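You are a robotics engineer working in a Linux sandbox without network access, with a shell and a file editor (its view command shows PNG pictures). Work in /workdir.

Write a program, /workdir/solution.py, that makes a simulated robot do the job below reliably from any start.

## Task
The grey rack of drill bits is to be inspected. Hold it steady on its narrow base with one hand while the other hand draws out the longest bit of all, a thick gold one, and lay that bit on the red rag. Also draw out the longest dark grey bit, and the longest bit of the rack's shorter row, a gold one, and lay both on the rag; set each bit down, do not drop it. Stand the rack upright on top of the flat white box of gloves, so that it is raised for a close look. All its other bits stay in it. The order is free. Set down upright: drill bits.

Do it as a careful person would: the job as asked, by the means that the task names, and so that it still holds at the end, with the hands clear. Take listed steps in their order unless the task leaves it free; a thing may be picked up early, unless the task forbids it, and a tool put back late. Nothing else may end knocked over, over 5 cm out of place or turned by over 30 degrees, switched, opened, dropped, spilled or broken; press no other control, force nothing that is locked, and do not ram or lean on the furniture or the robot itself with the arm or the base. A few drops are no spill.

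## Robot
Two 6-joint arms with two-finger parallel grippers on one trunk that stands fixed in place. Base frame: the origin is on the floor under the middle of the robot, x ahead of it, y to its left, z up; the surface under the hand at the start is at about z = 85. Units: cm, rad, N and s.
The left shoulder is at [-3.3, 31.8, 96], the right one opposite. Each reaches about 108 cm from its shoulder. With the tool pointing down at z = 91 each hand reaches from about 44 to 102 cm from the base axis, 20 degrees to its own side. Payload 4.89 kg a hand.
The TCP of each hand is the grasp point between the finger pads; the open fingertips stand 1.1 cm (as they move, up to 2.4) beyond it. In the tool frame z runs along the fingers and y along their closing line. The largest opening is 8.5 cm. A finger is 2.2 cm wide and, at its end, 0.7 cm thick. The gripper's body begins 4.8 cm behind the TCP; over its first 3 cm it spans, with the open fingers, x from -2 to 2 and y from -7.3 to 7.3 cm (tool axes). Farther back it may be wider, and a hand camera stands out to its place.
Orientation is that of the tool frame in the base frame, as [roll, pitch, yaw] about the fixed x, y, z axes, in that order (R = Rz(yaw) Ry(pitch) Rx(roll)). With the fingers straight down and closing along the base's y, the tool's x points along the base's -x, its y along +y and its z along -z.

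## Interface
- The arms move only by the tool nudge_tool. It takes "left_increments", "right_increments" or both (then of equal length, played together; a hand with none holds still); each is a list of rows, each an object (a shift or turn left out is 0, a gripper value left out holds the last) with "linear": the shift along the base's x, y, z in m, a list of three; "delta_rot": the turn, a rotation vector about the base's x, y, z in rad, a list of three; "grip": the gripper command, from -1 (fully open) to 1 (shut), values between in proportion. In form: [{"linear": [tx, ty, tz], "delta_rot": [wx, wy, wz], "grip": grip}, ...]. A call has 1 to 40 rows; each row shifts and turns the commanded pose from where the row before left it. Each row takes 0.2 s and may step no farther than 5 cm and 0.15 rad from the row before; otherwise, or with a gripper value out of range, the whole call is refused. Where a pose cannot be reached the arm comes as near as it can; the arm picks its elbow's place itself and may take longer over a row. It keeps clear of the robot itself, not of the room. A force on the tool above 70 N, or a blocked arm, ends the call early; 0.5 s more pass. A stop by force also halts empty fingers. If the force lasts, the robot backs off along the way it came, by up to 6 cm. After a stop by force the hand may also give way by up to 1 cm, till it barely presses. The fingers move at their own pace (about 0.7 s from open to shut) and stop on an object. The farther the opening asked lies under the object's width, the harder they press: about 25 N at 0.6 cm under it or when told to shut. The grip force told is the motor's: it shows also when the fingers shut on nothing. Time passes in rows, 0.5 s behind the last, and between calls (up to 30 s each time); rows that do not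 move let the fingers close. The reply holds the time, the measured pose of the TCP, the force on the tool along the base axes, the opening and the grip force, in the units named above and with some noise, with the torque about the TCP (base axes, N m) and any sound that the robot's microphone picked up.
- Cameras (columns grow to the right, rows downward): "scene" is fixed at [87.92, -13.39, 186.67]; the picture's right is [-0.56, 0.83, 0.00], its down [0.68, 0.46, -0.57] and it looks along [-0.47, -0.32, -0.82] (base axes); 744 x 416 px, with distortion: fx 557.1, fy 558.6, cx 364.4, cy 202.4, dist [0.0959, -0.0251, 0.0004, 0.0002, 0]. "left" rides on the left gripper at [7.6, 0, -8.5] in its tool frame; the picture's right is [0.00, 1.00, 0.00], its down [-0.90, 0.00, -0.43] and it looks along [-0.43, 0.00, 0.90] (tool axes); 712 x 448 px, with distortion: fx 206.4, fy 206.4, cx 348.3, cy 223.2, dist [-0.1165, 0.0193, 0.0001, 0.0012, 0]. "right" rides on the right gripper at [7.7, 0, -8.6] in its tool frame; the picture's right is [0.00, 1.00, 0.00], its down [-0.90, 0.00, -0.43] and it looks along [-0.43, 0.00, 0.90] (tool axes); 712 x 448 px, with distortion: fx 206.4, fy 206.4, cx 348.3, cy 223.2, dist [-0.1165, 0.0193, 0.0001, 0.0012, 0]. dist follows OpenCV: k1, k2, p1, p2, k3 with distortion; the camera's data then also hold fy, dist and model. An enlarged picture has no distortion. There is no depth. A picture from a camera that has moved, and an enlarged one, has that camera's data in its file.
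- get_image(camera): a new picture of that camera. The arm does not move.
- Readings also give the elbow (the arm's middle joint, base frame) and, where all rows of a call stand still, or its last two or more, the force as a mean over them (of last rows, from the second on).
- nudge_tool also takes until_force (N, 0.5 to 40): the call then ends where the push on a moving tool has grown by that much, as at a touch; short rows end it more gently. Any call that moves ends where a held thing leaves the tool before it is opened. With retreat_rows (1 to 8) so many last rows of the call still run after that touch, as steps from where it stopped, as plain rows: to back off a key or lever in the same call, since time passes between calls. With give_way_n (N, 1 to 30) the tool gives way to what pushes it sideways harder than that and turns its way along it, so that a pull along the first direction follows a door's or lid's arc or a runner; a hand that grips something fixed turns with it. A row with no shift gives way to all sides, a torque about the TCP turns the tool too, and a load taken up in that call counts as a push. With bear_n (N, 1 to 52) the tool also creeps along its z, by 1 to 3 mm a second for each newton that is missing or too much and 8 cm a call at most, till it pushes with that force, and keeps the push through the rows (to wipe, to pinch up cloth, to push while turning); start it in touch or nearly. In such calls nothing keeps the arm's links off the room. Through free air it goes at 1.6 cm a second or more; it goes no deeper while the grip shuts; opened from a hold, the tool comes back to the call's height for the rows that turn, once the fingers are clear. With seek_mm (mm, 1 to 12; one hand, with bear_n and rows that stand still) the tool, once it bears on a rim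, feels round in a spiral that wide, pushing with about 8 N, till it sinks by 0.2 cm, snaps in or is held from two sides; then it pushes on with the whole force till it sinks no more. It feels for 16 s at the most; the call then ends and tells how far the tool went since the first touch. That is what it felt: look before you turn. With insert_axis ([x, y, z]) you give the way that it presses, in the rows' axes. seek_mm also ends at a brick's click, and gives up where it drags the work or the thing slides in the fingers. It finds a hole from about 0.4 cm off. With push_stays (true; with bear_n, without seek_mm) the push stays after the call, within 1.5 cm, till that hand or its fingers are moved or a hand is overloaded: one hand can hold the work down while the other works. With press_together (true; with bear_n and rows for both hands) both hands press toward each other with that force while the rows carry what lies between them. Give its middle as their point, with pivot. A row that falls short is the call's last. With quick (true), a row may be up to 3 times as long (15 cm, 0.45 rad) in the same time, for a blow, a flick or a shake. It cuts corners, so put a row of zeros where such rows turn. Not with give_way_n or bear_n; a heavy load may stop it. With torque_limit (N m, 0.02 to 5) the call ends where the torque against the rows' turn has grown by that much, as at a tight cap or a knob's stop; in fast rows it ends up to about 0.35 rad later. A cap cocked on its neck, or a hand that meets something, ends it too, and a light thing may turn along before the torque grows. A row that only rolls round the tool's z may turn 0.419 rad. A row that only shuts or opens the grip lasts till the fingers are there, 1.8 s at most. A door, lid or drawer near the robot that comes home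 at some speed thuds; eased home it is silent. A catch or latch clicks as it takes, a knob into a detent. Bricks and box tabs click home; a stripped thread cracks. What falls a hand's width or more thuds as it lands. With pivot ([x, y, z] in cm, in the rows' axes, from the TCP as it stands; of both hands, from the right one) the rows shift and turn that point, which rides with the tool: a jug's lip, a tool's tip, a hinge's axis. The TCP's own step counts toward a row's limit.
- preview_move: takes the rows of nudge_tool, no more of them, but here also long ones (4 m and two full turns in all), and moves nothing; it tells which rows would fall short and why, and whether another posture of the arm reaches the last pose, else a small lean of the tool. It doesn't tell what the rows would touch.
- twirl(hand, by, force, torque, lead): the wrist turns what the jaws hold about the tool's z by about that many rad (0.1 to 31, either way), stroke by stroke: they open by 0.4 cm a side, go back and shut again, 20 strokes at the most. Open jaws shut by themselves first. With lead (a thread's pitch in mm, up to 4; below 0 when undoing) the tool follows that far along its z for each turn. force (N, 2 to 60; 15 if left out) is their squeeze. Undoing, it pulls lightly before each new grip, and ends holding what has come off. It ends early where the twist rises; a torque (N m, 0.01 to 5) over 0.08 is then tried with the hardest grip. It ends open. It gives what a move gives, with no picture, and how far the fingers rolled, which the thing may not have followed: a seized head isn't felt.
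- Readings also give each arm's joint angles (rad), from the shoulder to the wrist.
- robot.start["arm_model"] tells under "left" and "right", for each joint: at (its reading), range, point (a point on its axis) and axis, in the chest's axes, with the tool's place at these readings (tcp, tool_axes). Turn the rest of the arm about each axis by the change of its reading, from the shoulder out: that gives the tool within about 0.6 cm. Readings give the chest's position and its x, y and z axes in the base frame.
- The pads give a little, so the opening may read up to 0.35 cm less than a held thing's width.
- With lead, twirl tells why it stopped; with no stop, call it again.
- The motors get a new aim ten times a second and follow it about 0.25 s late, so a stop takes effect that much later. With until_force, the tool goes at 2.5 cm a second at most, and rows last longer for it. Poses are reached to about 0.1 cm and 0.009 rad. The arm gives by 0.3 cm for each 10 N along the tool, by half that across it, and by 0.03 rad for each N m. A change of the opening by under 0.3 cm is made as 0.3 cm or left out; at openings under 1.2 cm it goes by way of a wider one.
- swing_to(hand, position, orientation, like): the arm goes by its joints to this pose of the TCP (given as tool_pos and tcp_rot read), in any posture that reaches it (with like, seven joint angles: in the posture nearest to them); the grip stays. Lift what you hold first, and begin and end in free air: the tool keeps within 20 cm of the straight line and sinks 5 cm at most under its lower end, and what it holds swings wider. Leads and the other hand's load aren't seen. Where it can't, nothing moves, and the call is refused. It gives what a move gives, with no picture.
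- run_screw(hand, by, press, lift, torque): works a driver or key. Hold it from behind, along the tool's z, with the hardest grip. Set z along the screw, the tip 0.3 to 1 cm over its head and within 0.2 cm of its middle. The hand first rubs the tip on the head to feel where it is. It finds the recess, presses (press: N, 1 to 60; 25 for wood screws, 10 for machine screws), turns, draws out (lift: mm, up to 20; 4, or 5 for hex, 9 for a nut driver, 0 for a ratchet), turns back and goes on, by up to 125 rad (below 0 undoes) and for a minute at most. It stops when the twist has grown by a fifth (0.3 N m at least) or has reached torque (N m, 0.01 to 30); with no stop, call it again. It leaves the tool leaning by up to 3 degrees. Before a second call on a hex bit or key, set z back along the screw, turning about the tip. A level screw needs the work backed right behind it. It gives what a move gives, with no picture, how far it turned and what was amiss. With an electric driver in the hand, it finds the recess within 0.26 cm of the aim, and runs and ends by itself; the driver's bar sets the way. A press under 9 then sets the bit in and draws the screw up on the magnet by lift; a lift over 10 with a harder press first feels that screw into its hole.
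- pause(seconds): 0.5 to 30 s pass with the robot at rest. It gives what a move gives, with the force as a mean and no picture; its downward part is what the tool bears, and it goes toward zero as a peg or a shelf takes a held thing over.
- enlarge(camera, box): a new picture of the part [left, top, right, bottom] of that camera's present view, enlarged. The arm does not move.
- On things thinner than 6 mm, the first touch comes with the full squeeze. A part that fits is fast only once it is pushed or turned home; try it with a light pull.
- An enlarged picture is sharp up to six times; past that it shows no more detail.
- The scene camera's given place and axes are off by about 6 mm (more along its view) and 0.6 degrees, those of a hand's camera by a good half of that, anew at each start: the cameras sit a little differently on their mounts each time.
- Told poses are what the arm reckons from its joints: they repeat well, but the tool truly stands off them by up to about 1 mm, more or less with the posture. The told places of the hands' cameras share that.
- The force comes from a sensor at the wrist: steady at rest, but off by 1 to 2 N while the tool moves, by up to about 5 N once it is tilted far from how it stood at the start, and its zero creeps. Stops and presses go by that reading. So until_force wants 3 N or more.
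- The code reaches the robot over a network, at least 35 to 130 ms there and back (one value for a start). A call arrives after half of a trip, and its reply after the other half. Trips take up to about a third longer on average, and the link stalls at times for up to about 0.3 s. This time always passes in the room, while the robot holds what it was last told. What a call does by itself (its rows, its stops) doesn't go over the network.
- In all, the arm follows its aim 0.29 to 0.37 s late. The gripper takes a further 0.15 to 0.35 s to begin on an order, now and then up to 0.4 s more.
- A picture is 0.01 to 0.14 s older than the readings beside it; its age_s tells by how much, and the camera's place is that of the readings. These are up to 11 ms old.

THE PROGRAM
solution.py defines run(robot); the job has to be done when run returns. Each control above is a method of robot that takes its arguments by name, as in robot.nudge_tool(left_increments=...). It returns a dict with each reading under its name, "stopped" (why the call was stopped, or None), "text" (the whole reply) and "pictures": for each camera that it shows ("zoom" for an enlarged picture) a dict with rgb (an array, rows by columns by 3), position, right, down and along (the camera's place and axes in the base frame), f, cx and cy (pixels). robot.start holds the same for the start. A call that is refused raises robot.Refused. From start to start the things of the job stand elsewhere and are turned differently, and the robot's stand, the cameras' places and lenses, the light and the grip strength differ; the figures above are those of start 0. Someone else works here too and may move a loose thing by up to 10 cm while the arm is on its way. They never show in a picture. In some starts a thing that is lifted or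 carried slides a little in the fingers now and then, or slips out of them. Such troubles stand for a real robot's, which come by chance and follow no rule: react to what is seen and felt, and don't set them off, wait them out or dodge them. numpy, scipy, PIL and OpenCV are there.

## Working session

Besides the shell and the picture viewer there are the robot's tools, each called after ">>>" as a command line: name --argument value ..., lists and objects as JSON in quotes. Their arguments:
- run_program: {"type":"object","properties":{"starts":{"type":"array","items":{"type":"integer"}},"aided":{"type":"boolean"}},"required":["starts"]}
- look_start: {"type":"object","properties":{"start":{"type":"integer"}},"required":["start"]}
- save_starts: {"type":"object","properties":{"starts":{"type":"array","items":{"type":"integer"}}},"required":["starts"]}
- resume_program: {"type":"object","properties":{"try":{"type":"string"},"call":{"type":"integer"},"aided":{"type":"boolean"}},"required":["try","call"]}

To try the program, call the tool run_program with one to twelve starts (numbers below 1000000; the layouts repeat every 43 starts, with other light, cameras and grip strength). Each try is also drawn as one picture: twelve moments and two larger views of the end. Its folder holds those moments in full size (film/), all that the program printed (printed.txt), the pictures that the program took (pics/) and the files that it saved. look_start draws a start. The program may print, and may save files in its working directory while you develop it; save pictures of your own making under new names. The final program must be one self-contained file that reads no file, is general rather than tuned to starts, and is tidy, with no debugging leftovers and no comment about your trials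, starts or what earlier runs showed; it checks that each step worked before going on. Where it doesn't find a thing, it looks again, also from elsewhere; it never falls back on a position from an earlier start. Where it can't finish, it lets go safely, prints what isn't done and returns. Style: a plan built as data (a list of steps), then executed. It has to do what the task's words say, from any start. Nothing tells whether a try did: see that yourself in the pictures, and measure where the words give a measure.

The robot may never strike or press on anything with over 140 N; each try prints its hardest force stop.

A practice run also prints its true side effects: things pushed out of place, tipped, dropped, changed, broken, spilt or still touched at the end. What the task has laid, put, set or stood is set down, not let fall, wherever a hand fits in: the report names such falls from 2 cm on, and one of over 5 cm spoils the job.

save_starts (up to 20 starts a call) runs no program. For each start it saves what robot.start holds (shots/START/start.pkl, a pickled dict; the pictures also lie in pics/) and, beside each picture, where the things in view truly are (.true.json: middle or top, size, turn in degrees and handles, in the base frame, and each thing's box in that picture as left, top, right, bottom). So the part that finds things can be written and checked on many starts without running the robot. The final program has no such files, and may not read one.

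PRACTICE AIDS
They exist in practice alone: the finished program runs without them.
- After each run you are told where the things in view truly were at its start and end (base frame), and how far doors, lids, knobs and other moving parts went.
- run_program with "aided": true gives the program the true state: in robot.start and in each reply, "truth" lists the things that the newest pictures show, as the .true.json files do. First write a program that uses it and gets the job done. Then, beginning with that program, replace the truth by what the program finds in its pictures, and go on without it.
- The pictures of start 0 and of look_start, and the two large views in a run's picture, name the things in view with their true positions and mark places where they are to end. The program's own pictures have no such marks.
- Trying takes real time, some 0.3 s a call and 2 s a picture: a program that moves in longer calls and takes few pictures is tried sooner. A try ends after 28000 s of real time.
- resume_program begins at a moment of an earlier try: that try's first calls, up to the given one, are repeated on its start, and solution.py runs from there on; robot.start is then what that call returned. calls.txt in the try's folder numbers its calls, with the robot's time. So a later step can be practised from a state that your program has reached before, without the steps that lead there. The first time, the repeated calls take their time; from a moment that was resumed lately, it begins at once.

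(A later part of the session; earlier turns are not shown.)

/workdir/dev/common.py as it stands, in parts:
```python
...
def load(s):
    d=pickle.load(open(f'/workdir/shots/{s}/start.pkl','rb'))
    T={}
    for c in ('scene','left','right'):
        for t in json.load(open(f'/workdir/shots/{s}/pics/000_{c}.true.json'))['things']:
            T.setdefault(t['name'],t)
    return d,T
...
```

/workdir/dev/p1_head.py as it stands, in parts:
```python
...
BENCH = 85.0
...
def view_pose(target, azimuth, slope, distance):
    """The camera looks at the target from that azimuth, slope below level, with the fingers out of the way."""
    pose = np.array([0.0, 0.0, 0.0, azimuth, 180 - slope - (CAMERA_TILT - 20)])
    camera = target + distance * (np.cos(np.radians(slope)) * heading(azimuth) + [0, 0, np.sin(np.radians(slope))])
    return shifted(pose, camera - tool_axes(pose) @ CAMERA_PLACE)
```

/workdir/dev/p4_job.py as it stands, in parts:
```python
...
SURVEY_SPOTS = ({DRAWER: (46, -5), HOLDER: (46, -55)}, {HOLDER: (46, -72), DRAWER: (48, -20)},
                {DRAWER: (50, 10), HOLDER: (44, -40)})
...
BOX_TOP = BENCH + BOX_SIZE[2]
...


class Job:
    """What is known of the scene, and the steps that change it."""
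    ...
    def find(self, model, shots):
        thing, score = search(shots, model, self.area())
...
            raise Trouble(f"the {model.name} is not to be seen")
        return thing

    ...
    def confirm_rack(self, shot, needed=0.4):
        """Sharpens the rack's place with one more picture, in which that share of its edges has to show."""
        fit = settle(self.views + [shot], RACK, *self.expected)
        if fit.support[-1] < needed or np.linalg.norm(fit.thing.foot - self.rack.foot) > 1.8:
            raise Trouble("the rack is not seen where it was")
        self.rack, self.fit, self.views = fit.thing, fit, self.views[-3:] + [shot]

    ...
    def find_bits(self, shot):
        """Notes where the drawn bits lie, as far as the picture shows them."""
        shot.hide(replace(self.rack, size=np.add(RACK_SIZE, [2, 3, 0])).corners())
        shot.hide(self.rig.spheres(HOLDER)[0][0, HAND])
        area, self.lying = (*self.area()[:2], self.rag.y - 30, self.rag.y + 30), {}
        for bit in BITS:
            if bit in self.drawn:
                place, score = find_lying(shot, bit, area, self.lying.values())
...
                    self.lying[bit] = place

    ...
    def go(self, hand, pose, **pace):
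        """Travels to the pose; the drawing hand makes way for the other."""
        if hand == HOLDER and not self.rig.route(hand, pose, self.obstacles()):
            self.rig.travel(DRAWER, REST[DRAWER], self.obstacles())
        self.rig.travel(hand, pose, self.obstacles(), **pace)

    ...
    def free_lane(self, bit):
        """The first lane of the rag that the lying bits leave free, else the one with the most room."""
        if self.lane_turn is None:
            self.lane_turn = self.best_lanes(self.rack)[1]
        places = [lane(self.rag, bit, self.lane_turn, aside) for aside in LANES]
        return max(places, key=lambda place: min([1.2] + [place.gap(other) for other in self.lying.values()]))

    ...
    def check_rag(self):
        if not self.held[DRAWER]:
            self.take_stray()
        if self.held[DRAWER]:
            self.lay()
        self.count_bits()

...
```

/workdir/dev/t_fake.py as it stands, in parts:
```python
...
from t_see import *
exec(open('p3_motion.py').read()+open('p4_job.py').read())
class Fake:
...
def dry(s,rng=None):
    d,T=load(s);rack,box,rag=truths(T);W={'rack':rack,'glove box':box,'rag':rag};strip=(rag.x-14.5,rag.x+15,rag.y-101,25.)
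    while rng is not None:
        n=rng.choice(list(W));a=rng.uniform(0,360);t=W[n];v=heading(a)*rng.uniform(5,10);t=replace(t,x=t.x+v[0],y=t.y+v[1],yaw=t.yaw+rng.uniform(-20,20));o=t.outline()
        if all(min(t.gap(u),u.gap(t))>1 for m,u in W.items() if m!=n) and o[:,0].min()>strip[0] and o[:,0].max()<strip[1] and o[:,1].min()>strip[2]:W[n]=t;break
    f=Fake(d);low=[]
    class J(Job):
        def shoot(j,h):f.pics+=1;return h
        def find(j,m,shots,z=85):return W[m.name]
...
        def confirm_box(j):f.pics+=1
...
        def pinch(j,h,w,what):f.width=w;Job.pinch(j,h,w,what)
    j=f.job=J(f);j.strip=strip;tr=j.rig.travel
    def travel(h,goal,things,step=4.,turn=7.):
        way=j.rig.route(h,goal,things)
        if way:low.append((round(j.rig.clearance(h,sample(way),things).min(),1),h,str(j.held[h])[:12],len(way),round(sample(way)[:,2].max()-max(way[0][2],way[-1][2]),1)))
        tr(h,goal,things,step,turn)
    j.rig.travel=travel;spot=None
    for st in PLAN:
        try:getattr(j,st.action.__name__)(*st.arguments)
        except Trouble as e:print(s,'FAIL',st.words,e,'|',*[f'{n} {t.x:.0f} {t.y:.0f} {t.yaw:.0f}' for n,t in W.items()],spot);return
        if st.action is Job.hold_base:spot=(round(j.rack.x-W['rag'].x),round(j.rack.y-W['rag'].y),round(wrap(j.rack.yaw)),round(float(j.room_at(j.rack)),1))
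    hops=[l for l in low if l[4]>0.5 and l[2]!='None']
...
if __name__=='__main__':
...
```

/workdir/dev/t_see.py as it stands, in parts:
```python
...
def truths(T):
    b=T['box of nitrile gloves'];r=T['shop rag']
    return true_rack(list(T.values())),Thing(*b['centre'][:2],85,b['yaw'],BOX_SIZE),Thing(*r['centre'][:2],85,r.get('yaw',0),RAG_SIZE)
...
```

```bash
cd /workdir/dev && python3 - <<'E'
def sub(path, pairs):
    s=open(path).read()
    for a,b in pairs:
        assert s.count(a)==1,(path,a,s.count(a))
        s=s.replace(a,b)
    open(path,'w').write(s)
sub('p4_job.py',[('FOUND = 0.42\n','THING_FOUND, BIT_FOUND = 0.42, 0.55\n'),
('''        if score < FOUND:
            raise''','''        if score < THING_FOUND:
            raise'''),
('''        if score < FOUND:
            self.box''','''        if score < THING_FOUND:
            self.box'''),
('if score > FOUND:','if score > BIT_FOUND:')])
sub('t_fake.py',[("def confirm_rack(j,shot):j.views=[1]","def confirm_rack(j,shot,n=0):j.views=[1]"),
("        def check_rag(j):pass\n","        def find_bits(j,shot):\n            for b in j.drawn:\n                if b not in j.lying:j.lying[b]=j.free_lane(b)\n"),
("j.lay_azimuth","j.lane_turn"),
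("if min(low)[0]<1 or","if min(low)[0]<.9 or")])
E
(python3 t_fake.py 0 > out/a.txt 2>&1 & python3 t_fake.py 1 > out/b.txt 2>&1; wait); cut -c1-230 out/a.txt | tail -30; echo; cut -c1-230 out/b.txt | tail -30
./r <<'E'
from t_fake import *
import collections
C=collections.Counter()
for s in range(0,43,3):
    d,T=load(s);rack,box,rag=truths(T);f=Fake(d);j=f.job=Job(f);j.strip=(rag.x-14.5,rag.x+15,rag.y-101,25.);j.box,j.rack,j.rag=box,rack,rag
    for k,spots in enumerate(SURVEY_SPOTS*2):
        for h in spots:
            try:j.go(h,view_pose(np.r_[spots[h],BENCH],180,90,45));C[k,h,'ok']+=1
            except Trouble as e:C[k,h,str(e)]+=1
print(C)
E
```

```text
0 (0, -21, -70, 3.0) 225 t 220 90 21 min 0.8 right None 2 0.0 []
2 (0, -21, -70, 3.0) 225 t 214 90 21 min 0.4 left None 2 0.0 []
6 (0, -21, -70, 3.0) 225 t 213 90 21 min -1.1 right lid 2 0.0 []
8 (0, -17, -70, 1.4) 225 t 219 91 21 min -2.6 right lid 2 0.0 []
10 (-2, -21, -60, 3.0) 225 t 214 90 21 min 0.4 right None 2 0.0 []
14 (-2, -17, -50, 1.4) 225 t 224 94 21 min 1.6 right lid 2 0.0 [(np.float64(2.0), 'left', "Bit(name='lo", 4, np.float64(2.6))]
18 (0, -21, -70, 3.0) 225 t 214 90 21 min 0.6 right lid 2 0.0 []
26 (-2, -21, -60, 3.0) 225 t 215 90 21 min 0.3 left None 2 0.0 []
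29 (0, -21, -70, 3.0) 225 t 213 90 21 min -0.8 right lid 2 0.0 []
33 (-2, -21, -60, 3.0) 225 t 214 90 21 min 0.2 left None 2 0.0 []
38 (0, -21, -70, 3.0) 225 t 217 91 21 min 0.3 right None 2 0.0 []
40 (-2, -21, -60, 3.0) 225 t 212 90 21 min 0.3 left None 2 0.0 []
42 (-2, -21, -60, 3.0) 225 t 212 90 21 min 0.5 right lid 2 0.0 []
1.5651396343488373

0 (3, -21, -70, 3.0) 225 t 221 90 21 min 0.8 right None 2 0.0 []
4 FAIL bring the rack within reach of both hands there is no room to work on the rack | rack 47 -49 -22 glove box 48 -67 165 rag 46 -25 -15 None
6 (0, -21, -70, 3.0) 225 t 213 90 21 min -1.1 right lid 2 0.0 []
8 (0, -17, -70, 1.4) 225 t 218 91 21 min 1.1 right lid 2 0.0 []
10 (-2, -21, -60, 3.0) 225 t 215 91 21 min 0.4 right None 2 0.0 []
12 (0, -21, -70, 3.0) 225 t 211 90 21 min 0.0 right lid 2 0.0 []
16 (0, -21, -70, 3.0) 225 t 214 90 21 min 0.4 right lid 2 0.0 []
18 (0, -21, -70, 3.0) 225 t 214 90 21 min 0.6 right lid 2 0.0 []
22 (-5, -21, -60, 3.0) 180 t 212 94 21 min 1.6 right lid 2 0.0 [(np.float64(2.1), 'left', "Bit(name='lo", 4, np.float64(2.6))]
29 (0, -21, -70, 3.0) 225 t 213 90 21 min -0.8 right lid 2 0.0 []
33 (-2, -21, -60, 3.0) 225 t 214 90 21 min 0.2 left None 2 0.0 []
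37 (0, -21, -70, 3.0) 225 t 215 90 21 min 0.8 right lid 2 0.0 []
38 (0, -21, -70, 3.0) 225 t 216 91 21 min 0.3 right None 2 0.0 []
40 (-2, -21, -60, 3.0) 225 t 211 90 21 min 0.3 left None 2 0.0 []
42 (-3, -21, -70, 3.0) 270 t 222 90 21 min 0.5 right lid 2 0.0 []
3.1068720874418605
Counter({(0, 'left', 'ok'): 15, (0, 'right', 'ok'): 15, (1, 'right', 'ok'): 15, (1, 'left', 'no clear way for the left hand'): 15, (2, 'left', 'ok'): 15, (2, 'right', 'ok'): 15, (3, 'left', 'ok'): 15, (3, 'right', 'ok'): 15, (4, 'right', 'ok'): 15, (4, 'left', 'no clear way for the left hand'): 15, (5, 'left', 'ok'): 15, (5, 'right', 'ok'): 15})
```

```bash
cd /workdir/dev; ls; wc -l p*.py; cat p1_head.py
```

```text
base.py
build.sh
common.py
dev_tail.py
e1.py
e2.py
e3.py
e4.py
g.py
kin.py
old_p2.py
out
p1_head.py
p2_see.py
p3_motion.py
p4_job.py
p4_old.py
r
t_cal.py
t_conf.py
t_fake.py
t_low.py
t_ly2.py
t_ly3.py
t_lying.py
t_plan.py
t_search.py
t_see.py
t_seq.py
t_slip.py
t_survey.py
tri.py
x_drop.py
  288 p1_head.py
  290 p2_see.py
  103 p3_motion.py
  506 p4_job.py
  383 p4_old.py
 1570 total
"""Draw three bits from the drill rack, lay them on the rag, stand the rack on the glove box.

Lengths are in cm and angles in degrees. A tool pose is [x, y, z, azimuth, dip]: the jaws
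close on a level line, and the fingers point toward the azimuth, dip below level. Past a dip
of 90 they point back the other way, with the hand's camera underneath.
"""
from collections import namedtuple
from dataclasses import dataclass, replace
from itertools import product

import cv2
import numpy as np
from scipy.optimize import least_squares
from scipy.spatial.transform import Rotation

BENCH = 85.0
HOLDER, DRAWER = "right", "left"
WORK_AREA = (36.0, 60.0, -95.0, 30.0)
SEARCH_AREA = (15.0, 85.0, -125.0, 25.0)
WOOD_TONE = np.array([0.2, -0.31, 3.76])

# The rack's frame: origin under its middle, x along the rows from the long bits to the
# short ones, y from the short row toward the lid.
RACK_SIZE = (13.6, 8.2, 17.6)
LID_GRIP, LID_THICK = np.array([-0.4, 3.35, 15.8]), 1.5
RACK_WEIGHT = 9.5
BOX_SIZE = (21.5, 12.2, 6.6)
RAG_SIZE = (17.0, 17.0, 0.2)

Bit = namedtuple("Bit", "name x y foot top thick grip_z dip")
BITS = (Bit("longest bit", -5.04, -0.49, 3.8, 17.6, 1.0, 15.9, 168.0),
        Bit("longest dark grey bit", -3.6, -0.49, 3.8, 17.2, 0.95, 15.7, 168.0),
        Bit("longest bit of the short row", -5.2, -2.7, 3.1, 14.1, 0.68, 12.4, 160.0))
LANES = (0.0, -3.2, 3.2, -1.6, 1.6, -4.4, 4.4)
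PULL = 6.8
OVERREACH = 0.62
STAND_OFF = 6.5
HOVER = 3.5
CARRY_HEIGHT = 1.6

FULL_OPENING = 8.5
CAMERA_PLACE = np.array([7.65, 0.0, -8.55])
CAMERA_TILT = 25.6


class Trouble(Exception):
    """A step did not work out."""


# ---------------------------------------------------------------- geometry

def wrap(angle, period=360.0):
    return (angle + period / 2) % period - period / 2


def heading(angle):
    return np.array([np.cos(np.radians(angle)), np.sin(np.radians(angle)), 0.0])


def turn_z(angle):
    return np.column_stack([heading(angle), heading(angle + 90), [0.0, 0.0, 1.0]])


def tool_axes(pose):
    """The tool's x, y, z as columns, for one pose or an array of them."""
    azimuth, dip = np.radians(pose[..., 3]), np.radians(pose[..., 4])
    ca, sa, cd, sd = np.cos(azimuth), np.sin(azimuth), np.cos(dip), np.sin(dip)
    x = np.stack([ca * sd, sa * sd, cd], -1)
    z = np.stack([ca * cd, sa * cd, -sd], -1)
    return np.stack([x, np.cross(z, x), z], -1)


def shifted(pose, shift):
    return np.r_[pose[:3] + shift, pose[3:]]


def raised(pose, by):
    return shifted(pose, [0.0, 0.0, by])


def backed(pose, by):
    return shifted(pose, -by * tool_axes(pose)[:, 2])


def fingertip(opening):
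    """How far the fingertips stand beyond the TCP at this opening."""
    return np.sqrt(5.75 ** 2 - (opening / 2 - 0.57) ** 2) - 3.33


def sample(waypoints, step=1.5, turn=5.0):
    """Poses along straight lines through the waypoints."""
    poses = [np.array(waypoints[:1])]
    for a, b in zip(waypoints, waypoints[1:]):
        count = int(max(np.linalg.norm(b[:3] - a[:3]) / step, np.abs(b[3:] - a[3:]).max() / turn)) + 1
        poses.append(np.linspace(a, b, count + 1)[1:])
    return np.vstack(poses)


@dataclass(frozen=True)
class Thing:
    """An upright block: the middle of its foot, its turn and its size."""
    x: float
    y: float
    z: float
    yaw: float
    size: tuple

    @property
    def foot(self):
        return np.array([self.x, self.y, self.z])

    def world(self, points):
        return np.asarray(points, float) @ turn_z(self.yaw).T + self.foot

    def local(self, points):
        return (np.asarray(points, float) - self.foot) @ turn_z(self.yaw)

    def distance(self, points):
        half = np.array(self.size) / 2
        beyond = np.abs(self.local(points) - [0, 0, half[2]]) - half
        return np.linalg.norm(np.maximum(beyond, 0), axis=-1) + np.minimum(beyond.max(-1), 0)

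    def outline(self, margin=0.0, count=8):
        """Points round the foot."""
        a, b = self.size[0] / 2 + margin, self.size[1] / 2 + margin
        corners = np.array([[a, b, 0], [-a, b, 0], [-a, -b, 0], [a, -b, 0]])
        sides = np.linspace(corners, np.roll(corners, -1, 0), count, endpoint=False)
        return self.world(sides.reshape(-1, 3))

    def corners(self):
        return np.vstack([self.outline(count=3), self.outline(count=3) + [0, 0, self.size[2]]])

    def gap(self, other):
        """The level distance between two things."""
        return replace(other, z=self.z - other.size[2] / 2).distance(self.outline()).min()

    def underlies(self, other, overhang=0.0):
        """Whether the other's foot is all over this thing."""
        return (np.abs(self.local(other.outline())[:, :2]) < np.array(self.size[:2]) / 2 + overhang).all()


# ---------------------------------------------------------------- the arms

# Parts of the list of spheres that covers an arm.
UPPER_ARM, FOREARM, WRIST_ON, HAND = slice(0, 8), slice(8, 22), slice(19, None), slice(22, None)


def hand_spheres(opening):
    """Spheres (x, y, z, radius) in the tool frame that cover the gripper and the wrist."""
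    tip, side = fingertip(opening), opening / 2
    spheres = [(0, 0, -6.6, 2.0), (-4.0, 0, -9.9, 2.2), (8.0, 0, -9.6, 2.0), (5.0, 0, -11.3, 1.0)]
    spheres += [(0, 0, z, 3.9) for z in (-12.5, -15.0, -17.5, -20.0, -23.0, -26.0)]
    for s in (-1, 1):
        spheres += [(x, s * (side + 0.6), tip - back, 0.7) for x in (-0.45, 0.45) for back in (0.6, 1.8, 3.0)]
        spheres += [(0, s * (side + 1.6), tip - 5.0, 1.5), (0, s * (side / 2 + 3.7), tip - 7.2, 1.7),
                    (0, s * 5.6, tip - 9.2, 1.5), (0, s * 2.4, -8.0, 2.0)]
    return np.array(spheres)


class Arm:
    """The posture of one arm, elbow up and wrist unflipped, for given tool poses."""

    def __init__(self, start, hand):
        model = start["arm_model"][hand]
        joints = [0, 1, 3, 4, 5, 6]
        point, axis = np.array(model["point"])[joints], np.array(model["axis"])[joints]
        self.limits = np.array(model["range"])[joints]
        self.mirror = np.array([1.0, 1.0 if hand == "right" else -1.0, 1.0])
        self.base = (point[0] + start["chest position"]) * self.mirror
        across = axis[1] * self.mirror[1]
        self.offsets = (point[1:5] - point[0]) @ across
        self.upper, self.fore = np.linalg.norm(np.cross(np.diff(point[1:4], axis=0), across), axis=1)
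        self.link = abs((point[5] - point[4]) @ axis[4])
        self.tool = abs((np.array(model["tcp"]) - point[4]) @ axis[5])

    def solve(self, poses):
        """Each pose's distance from the joints' limits (rad; negative if out of reach), and the links' spheres."""
        axes = tool_axes(poses)
        x, z = axes[..., 0] * self.mirror, axes[..., 2] * self.mirror
        up = np.array([0.0, 0.0, 1.0])
        wrist = poses[:, :3] * self.mirror - self.tool * z - self.base
        radius = np.hypot(wrist[:, 0], wrist[:, 1])
        pan = np.arctan2(wrist[:, 1], wrist[:, 0]) - np.arcsin(np.minimum(self.offsets[3] / radius, 1))
        out = np.stack([np.cos(pan), np.sin(pan), 0 * pan], -1)
        across = np.cross(up, out)
        link = np.cross(z, across)
        link /= np.linalg.norm(link, axis=1, keepdims=True)
        bend = wrist - self.link * link
        ahead, above = (bend * out).sum(1), bend[:, 2]
        cosine = (ahead ** 2 + above ** 2 - self.upper ** 2 - self.fore ** 2) / (2 * self.upper * self.fore)
        elbow = np.arccos(np.clip(cosine, -1, 1))
        lift = np.arctan2(ahead, above) - np.arctan2(self.fore * np.sin(elbow), self.upper + self.fore * np.cos(elbow))
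        pitch = lift + elbow + np.arctan2(link[:, 2], (link * out).sum(1))
        side = np.arccos((z * across).sum(1))
        roll = np.arctan2((np.cross(x, link) * z).sum(1), -(link * x).sum(1))
        level_roll = pan + np.radians(180 - poses[:, 3]) * self.mirror[1]
        roll = level_roll + wrap(roll - level_roll, 2 * np.pi)
        angles = np.stack([pan, lift, elbow, pitch, side, roll], -1)
        slack = np.minimum(angles - self.limits[:, 0], self.limits[:, 1] - angles).min(1)
        slack = np.minimum.reduce([slack, np.sin(side) - 0.3, elbow - 0.3, (radius - self.offsets[3] - 6) / 20])

        joint = self.upper * (np.sin(lift)[:, None] * out + np.cos(lift)[:, None] * up)
        shoulder, inner = self.offsets[0] * across, self.offsets[1] * across
        end = bend + (self.offsets[2] - self.offsets[3]) * across
        parts = [(0 * joint - 10 * up, 0 * joint, 2, 7.5), (shoulder, joint + shoulder, 6, 6.5),
                 (joint + inner, end, 8, 5.0), (end, bend, 3, 4.8), (bend - 2 * link, wrist, 3, 4.3)]
        centres = np.concatenate([np.linspace(a, b, count, axis=1) for a, b, count, _ in parts], 1)
        radii = np.concatenate([[size] * count for _, _, count, size in parts])
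        return slack, (centres + self.base) * self.mirror, radii

    def body(self, poses, opening, load=None):
        """Slack, sphere centres and radii of the arm, the hand and what it holds."""
        slack, centres, radii = self.solve(poses)
        hand = hand_spheres(opening) if load is None else np.vstack([hand_spheres(opening), load])
        placed = poses[:, None, :3] + np.einsum("nij,kj->nki", tool_axes(poses), hand[:, :3])
        return slack, np.concatenate([centres, placed], 1), np.r_[radii, hand[:, 3]]

    def clearance(self, poses, opening, things=(), other=None, load=None):
        """The least room along the poses: to the joints' limits, the bench, its own shoulder, each thing, the other arm."""
        slack, centres, radii = self.body(poses, opening, load)
        heights = centres[..., 2] - BENCH - radii
        hand = heights[:, HAND].min()
        gaps = [15 * (slack.min() - 0.08), heights[:, FOREARM].min() - 1.2, hand if hand < -0.8 else 99.0,
                99.0 if load is None else heights[:, -len(load):].min(),
                sphere_gap(centres[:, WRIST_ON], radii[WRIST_ON], centres[:, UPPER_ARM], radii[UPPER_ARM])]
        gaps += [(thing.distance(centres) - radii).min() for thing in things]
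        return np.array(gaps + [sphere_gap(centres, radii, *other) if other else 99.0])


def sphere_gap(centres, radii, others, other_radii):
    apart = np.linalg.norm(centres[:, :, None] - others[:, None], axis=-1)
    return (apart - radii[:, None] - other_radii).min()


# ---------------------------------------------------------------- where the hands go

def lid_pose(rack, azimuth):
    """Pinching the lid from above, in the posture nearest to that azimuth."""
    return np.r_[rack.world(LID_GRIP), azimuth + wrap(rack.yaw - azimuth, 180), 90.0]


def base_pose(rack, y=0.03, z=3.2):
    """Clamping the base at the end with the short bits."""
    return np.r_[rack.world([5.0, y, z]), (rack.yaw + 180) % 360, 33.0]


def base_way(rack):
    """The base is nearly as wide as the jaws: they come in above it, then down with one finger along the lid."""
    above = base_pose(rack, 0.22, 6.8)
    return [backed(above, STAND_OFF), above, base_pose(rack, -0.14, 6.7), base_pose(rack, -0.14), base_pose(rack)]


def bit_pose(rack, bit):
    """Holding a bit near its point with the fingertips, from the end of its row."""
    pose = np.r_[rack.world([bit.x, bit.y, bit.grip_z]), (rack.yaw + 186) % 360, bit.dip]
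    return backed(pose, fingertip(bit.thick) - OVERREACH)


def lane(rag, bit, turn, aside):
    """A place for the bit on the rag, turned against it and aside from its middle."""
    yaw = rag.yaw + turn
    return Thing(*rag.foot + aside * heading(yaw - 90), yaw, (bit.top - bit.foot, bit.thick, bit.thick))


def level_pose(place, bit):
    """Holding the bit level just over that place, its shank pointing the way that the place is turned."""
    held = place.world([(bit.foot + bit.top) / 2 - bit.grip_z, 0.0, RAG_SIZE[2] + 0.8])
    return backed(np.r_[held, place.yaw, bit.dip - 90], fingertip(bit.thick) - OVERREACH)


def rack_spheres(rack, pose):
    """Spheres in the tool frame that cover the lower half of a rack held at this pose."""
    centres = rack.world(list(product((-5.2, -1.7, 1.7, 5.2), (-2.5, 2.5), (2.0, 5.5, 9.0))))
    return np.c_[(centres - pose[:3]) @ tool_axes(pose), np.full(len(centres), 2.0)]


def bit_spheres(bit):
    """Spheres in the tool frame that cover a held bit."""
    pose = bit_pose(Thing(0, 0, 0, 0, RACK_SIZE), bit)
    centres = np.linspace([bit.x, bit.y, bit.foot + 0.5], [bit.x, bit.y, bit.top - 0.5], 10)
    return np.c_[(centres - pose[:3]) @ tool_axes(pose), np.full(len(centres), 0.6)]


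def view_pose(target, azimuth, slope, distance):
    """The camera looks at the target from that azimuth, slope below level, with the fingers out of the way."""
    pose = np.array([0.0, 0.0, 0.0, azimuth, 180 - slope - (CAMERA_TILT - 20)])
    camera = target + distance * (np.cos(np.radians(slope)) * heading(azimuth) + [0, 0, np.sin(np.radians(slope))])
    return shifted(pose, camera - tool_axes(pose) @ CAMERA_PLACE)
```

```bash
cd /workdir/dev; cat p3_motion.py; cat build.sh; cat t_fake.py
```

```text
# ---------------------------------------------------------------- moving

class Rig:
    """The two arms: their latest readings, straight moves, and moves round obstacles."""

    def __init__(self, robot):
        self.robot = robot
        self.reading = robot.start
        self.arms = {hand: Arm(robot.start, hand) for hand in (HOLDER, DRAWER)}
        self.load = {HOLDER: None, DRAWER: None}

    def position(self, hand):
        return np.array(self.reading[hand + "_tool_pos"])

    def axes(self, hand):
        return Rotation.from_euler("xyz", self.reading[hand + "_tcp_rot"]).as_matrix()

    def opening(self, hand):
        return self.reading[hand + "_grip_width"]

    def pose(self, hand):
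        axes, angles = self.axes(hand), self.reading[hand + "_joint angles"]
        rough = 180 + np.degrees(angles[0] - angles[6]) * self.arms[hand].mirror[1]
        azimuth = rough + wrap(np.degrees(np.arctan2(axes[0, 1], -axes[1, 1])) - rough)
        return np.r_[self.position(hand), azimuth, 90 + np.degrees(np.arctan2(-axes[2, 0], -axes[2, 2]))]

    def force(self, hand):
        self.reading = self.robot.pause(seconds=0.6)
        return np.array(self.reading[hand + "_force"])

    def send(self, hand, rows, **options):
        """Plays the rows; returns why they were cut short, if they were."""
        for first in range(0, len(rows), 40):
            self.reading = self.robot.nudge_tool(**{hand + "_increments": rows[first:first + 40]}, **options)
            if self.reading["stopped"]:
                return self.reading["stopped"]
        return None

    def rows_along(self, hand, waypoints, step, turn):
        """Rows along straight lines through the waypoints, each starting and ending gently."""
        poses = self.pose(hand)[None]
        for goal in waypoints:
            change = goal - poses[-1]
            span = max(np.linalg.norm(change[:3]) / step, np.linalg.norm(change[3:]) / turn)
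            count = int(np.ceil(span)) + 2 if span > 1 else 1
            pace = np.minimum(np.minimum(np.arange(1, count + 1), np.arange(count, 0, -1)), 3.0)
            poses = np.vstack([poses, poses[-1] + np.outer(np.cumsum(pace) / pace.sum(), change)])
        axes = np.concatenate([[self.axes(hand)], tool_axes(poses[1:])])
        turns = Rotation.from_matrix(axes[1:] @ axes[:-1].transpose(0, 2, 1)).as_rotvec()
        shifts = np.diff(poses[:, :3], axis=0) / 100
        return [{"linear": shift.tolist(), "delta_rot": twist.tolist()} for shift, twist in zip(shifts, turns)]

    def move(self, hand, goal, step=4.0, turn=7.0):
        stopped = self.send(hand, self.rows_along(hand, [goal], step, turn) + [{"linear": [0, 0, 0]}])
        if stopped:
            raise Trouble(f"the {hand} hand was stopped: {stopped}")
        miss = self.pose(hand) - goal
        if np.linalg.norm(miss[:3]) > 1.0 or np.abs(miss[3:]).max() > 4:
            raise Trouble(f"the {hand} hand fell short of its aim")

    def feel(self, hand, waypoints, force, step=0.4):
        """Goes through the waypoints till something pushes back; returns why it stopped, if it did."""
        return self.send(hand, self.rows_along(hand, waypoints, step, 7.0), until_force=force)

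    def grip(self, hand, opening):
        self.send(hand, [{"grip": float(np.clip(1 - 2 * opening / FULL_OPENING, -1, 1))}])

    def spheres(self, hand, pose=None, opening=None):
        pose = self.pose(hand) if pose is None else pose
        return self.arms[hand].body(pose[None], self.opening(hand) if opening is None else opening)[1:]

    def clearance(self, hand, poses, things):
        other = self.spheres(DRAWER if hand == HOLDER else HOLDER)
        return self.arms[hand].clearance(poses, self.opening(hand), things, other, self.load[hand])

    def route(self, hand, goal, things):
        """The simplest way to the goal that keeps clear of everything, or None."""
        start = self.pose(hand)
        if self.clearance(hand, goal[None], things).min() < 0.2:
            return None
        wanted = np.minimum(self.clearance(hand, np.array([start, goal]), things) - 0.3, 2.0)
        ways = [[start, goal]]
        for height in BENCH + np.array([0.0, 12.0, 20.0, 26.0, 32.0, 38.0]):
            a, b = raised(start, max(height - start[2], 0)), raised(goal, max(height - goal[2], 0))
            ways += [[start, a, b, goal], [start, a, np.r_[a[:3], b[3:]], b, goal], [start, a, np.r_[b[:3], a[3:]], b, goal],
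                     [start, a, np.r_[a[:4], 90.0], np.r_[b[:4], 90.0], b, goal]]
        spare = []
        for way in ways:
            gaps = self.clearance(hand, sample(way), things)
            if (gaps >= wanted).all():
                return way
            spare.append(gaps[gaps < wanted].min())
        return ways[int(np.argmax(spare))] if max(spare) > 0.5 else None

    def travel(self, hand, goal, things, step=4.0, turn=7.0):
        way = self.route(hand, goal, things)
        if way is None:
            raise Trouble(f"no clear way for the {hand} hand")
        for previous, waypoint in zip(way, way[1:]):
            if np.abs(waypoint - previous).max() > 0.02:
                self.move(hand, waypoint, step, turn)
#!/bin/bash
cd /workdir/dev
cat p1_head.py p2_see.py p3_motion.py p4_job.py > ../solution.py
[ "$1" = dev ] && cat dev_tail.py >> ../solution.py
[ -n "$2" ] && cat $2 >> ../solution.py
python3 -m py_compile ../solution.py && wc -l ../solution.py
"""kinematic dry run of the plan: perception replaced by the truth"""
from t_see import *
exec(open('p3_motion.py').read()+open('p4_job.py').read())
class Fake:
    Refused=RuntimeError
    def __init__(s,d):
        s.start=d;s.r={k:v for k,v in d.items() if k!='pictures'};s.calls=0;s.pics=0
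        s.az={h:180. for h in('left','right')}
    def pause(s,seconds):
        s.r=dict(s.r,t=s.r['t']+seconds,right_force=[0,0,-9 if s.job.held[HOLDER]=='lid' else 0]);s.calls+=1;return s.r
    def nudge_tool(s,until_force=None,**k):
        (key,rows),=k.items();h=key.split('_')[0];r=s.r=dict(s.r);s.calls+=1
        p=np.array(r[h+'_tool_pos']);R=Rotation.from_euler('xyz',r[h+'_tcp_rot']);r['stopped']=None;p0=p
        for row in rows:
            assert np.linalg.norm(row.get('linear',0))<=.05 and np.linalg.norm(row.get('delta_rot',0))<=.15,row
            p=p+100*np.array(row.get('linear',[0,0,0]));R=Rotation.from_rotvec(row.get('delta_rot',[0,0,0]))*R
            A=R.as_matrix();s.az[h]+=wrap(np.degrees(np.arctan2(A[0,1],-A[1,1]))-s.az[h])
            if 'grip' in row:r[h+'_grip_width']=(1-row['grip'])*4.25 or s.width;r['t']+=1
        r['t']+=.5+.2*len(rows)
        if until_force and s.job.held[h] and p[2]<p0[2]:r['stopped']='touch';p[2]+=.9
        r[h+'_tool_pos']=p;r[h+'_tcp_rot']=R.as_euler('xyz');r[h+'_joint angles']=[np.radians(s.az[h]-180)*(1 if h=='right' else -1),0,0,0,0,0,0]
        return r
def dry(s,rng=None):
    d,T=load(s);rack,box,rag=truths(T);W={'rack':rack,'glove box':box,'rag':rag};strip=(rag.x-14.5,rag.x+15,rag.y-101,25.)
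    while rng is not None:
        n=rng.choice(list(W));a=rng.uniform(0,360);t=W[n];v=heading(a)*rng.uniform(5,10);t=replace(t,x=t.x+v[0],y=t.y+v[1],yaw=t.yaw+rng.uniform(-20,20));o=t.outline()
        if all(min(t.gap(u),u.gap(t))>1 for m,u in W.items() if m!=n) and o[:,0].min()>strip[0] and o[:,0].max()<strip[1] and o[:,1].min()>strip[2]:W[n]=t;break
    f=Fake(d);low=[]
    class J(Job):
        def shoot(j,h):f.pics+=1;return h
        def find(j,m,shots,z=85):return W[m.name]
        def confirm_rack(j,shot,n=0):j.views=[1]
        def confirm_box(j):f.pics+=1
        def find_bits(j,shot):
            for b in j.drawn:
                if b not in j.lying:j.lying[b]=j.free_lane(b)
        def pinch(j,h,w,what):f.width=w;Job.pinch(j,h,w,what)
    j=f.job=J(f);j.strip=strip;tr=j.rig.travel
    def travel(h,goal,things,step=4.,turn=7.):
        way=j.rig.route(h,goal,things)
        if way:low.append((round(j.rig.clearance(h,sample(way),things).min(),1),h,str(j.held[h])[:12],len(way),round(sample(way)[:,2].max()-max(way[0][2],way[-1][2]),1)))
        tr(h,goal,things,step,turn)
    j.rig.travel=travel;spot=None
    for st in PLAN:
        try:getattr(j,st.action.__name__)(*st.arguments)
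        except Trouble as e:print(s,'FAIL',st.words,e,'|',*[f'{n} {t.x:.0f} {t.y:.0f} {t.yaw:.0f}' for n,t in W.items()],spot);return
        if st.action is Job.hold_base:spot=(round(j.rack.x-W['rag'].x),round(j.rack.y-W['rag'].y),round(wrap(j.rack.yaw)),round(float(j.room_at(j.rack)),1))
    hops=[l for l in low if l[4]>0.5 and l[2]!='None']
    if min(low)[0]<.9 or [h for h in hops if h[4]>2] or spot[3]<1.5 or spot[1]>0 or '-v' in sys.argv:print(s,spot,j.lane_turn,'t',round(f.r['t']),f.calls,f.pics,'min',*min(low),hops)
if __name__=='__main__':
    t0=time.process_time()
    for s in range(43):dry(s,np.random.default_rng(s+100*int(sys.argv[1])) if int(sys.argv[1]) else None)
    print((time.process_time()-t0)/43)
```

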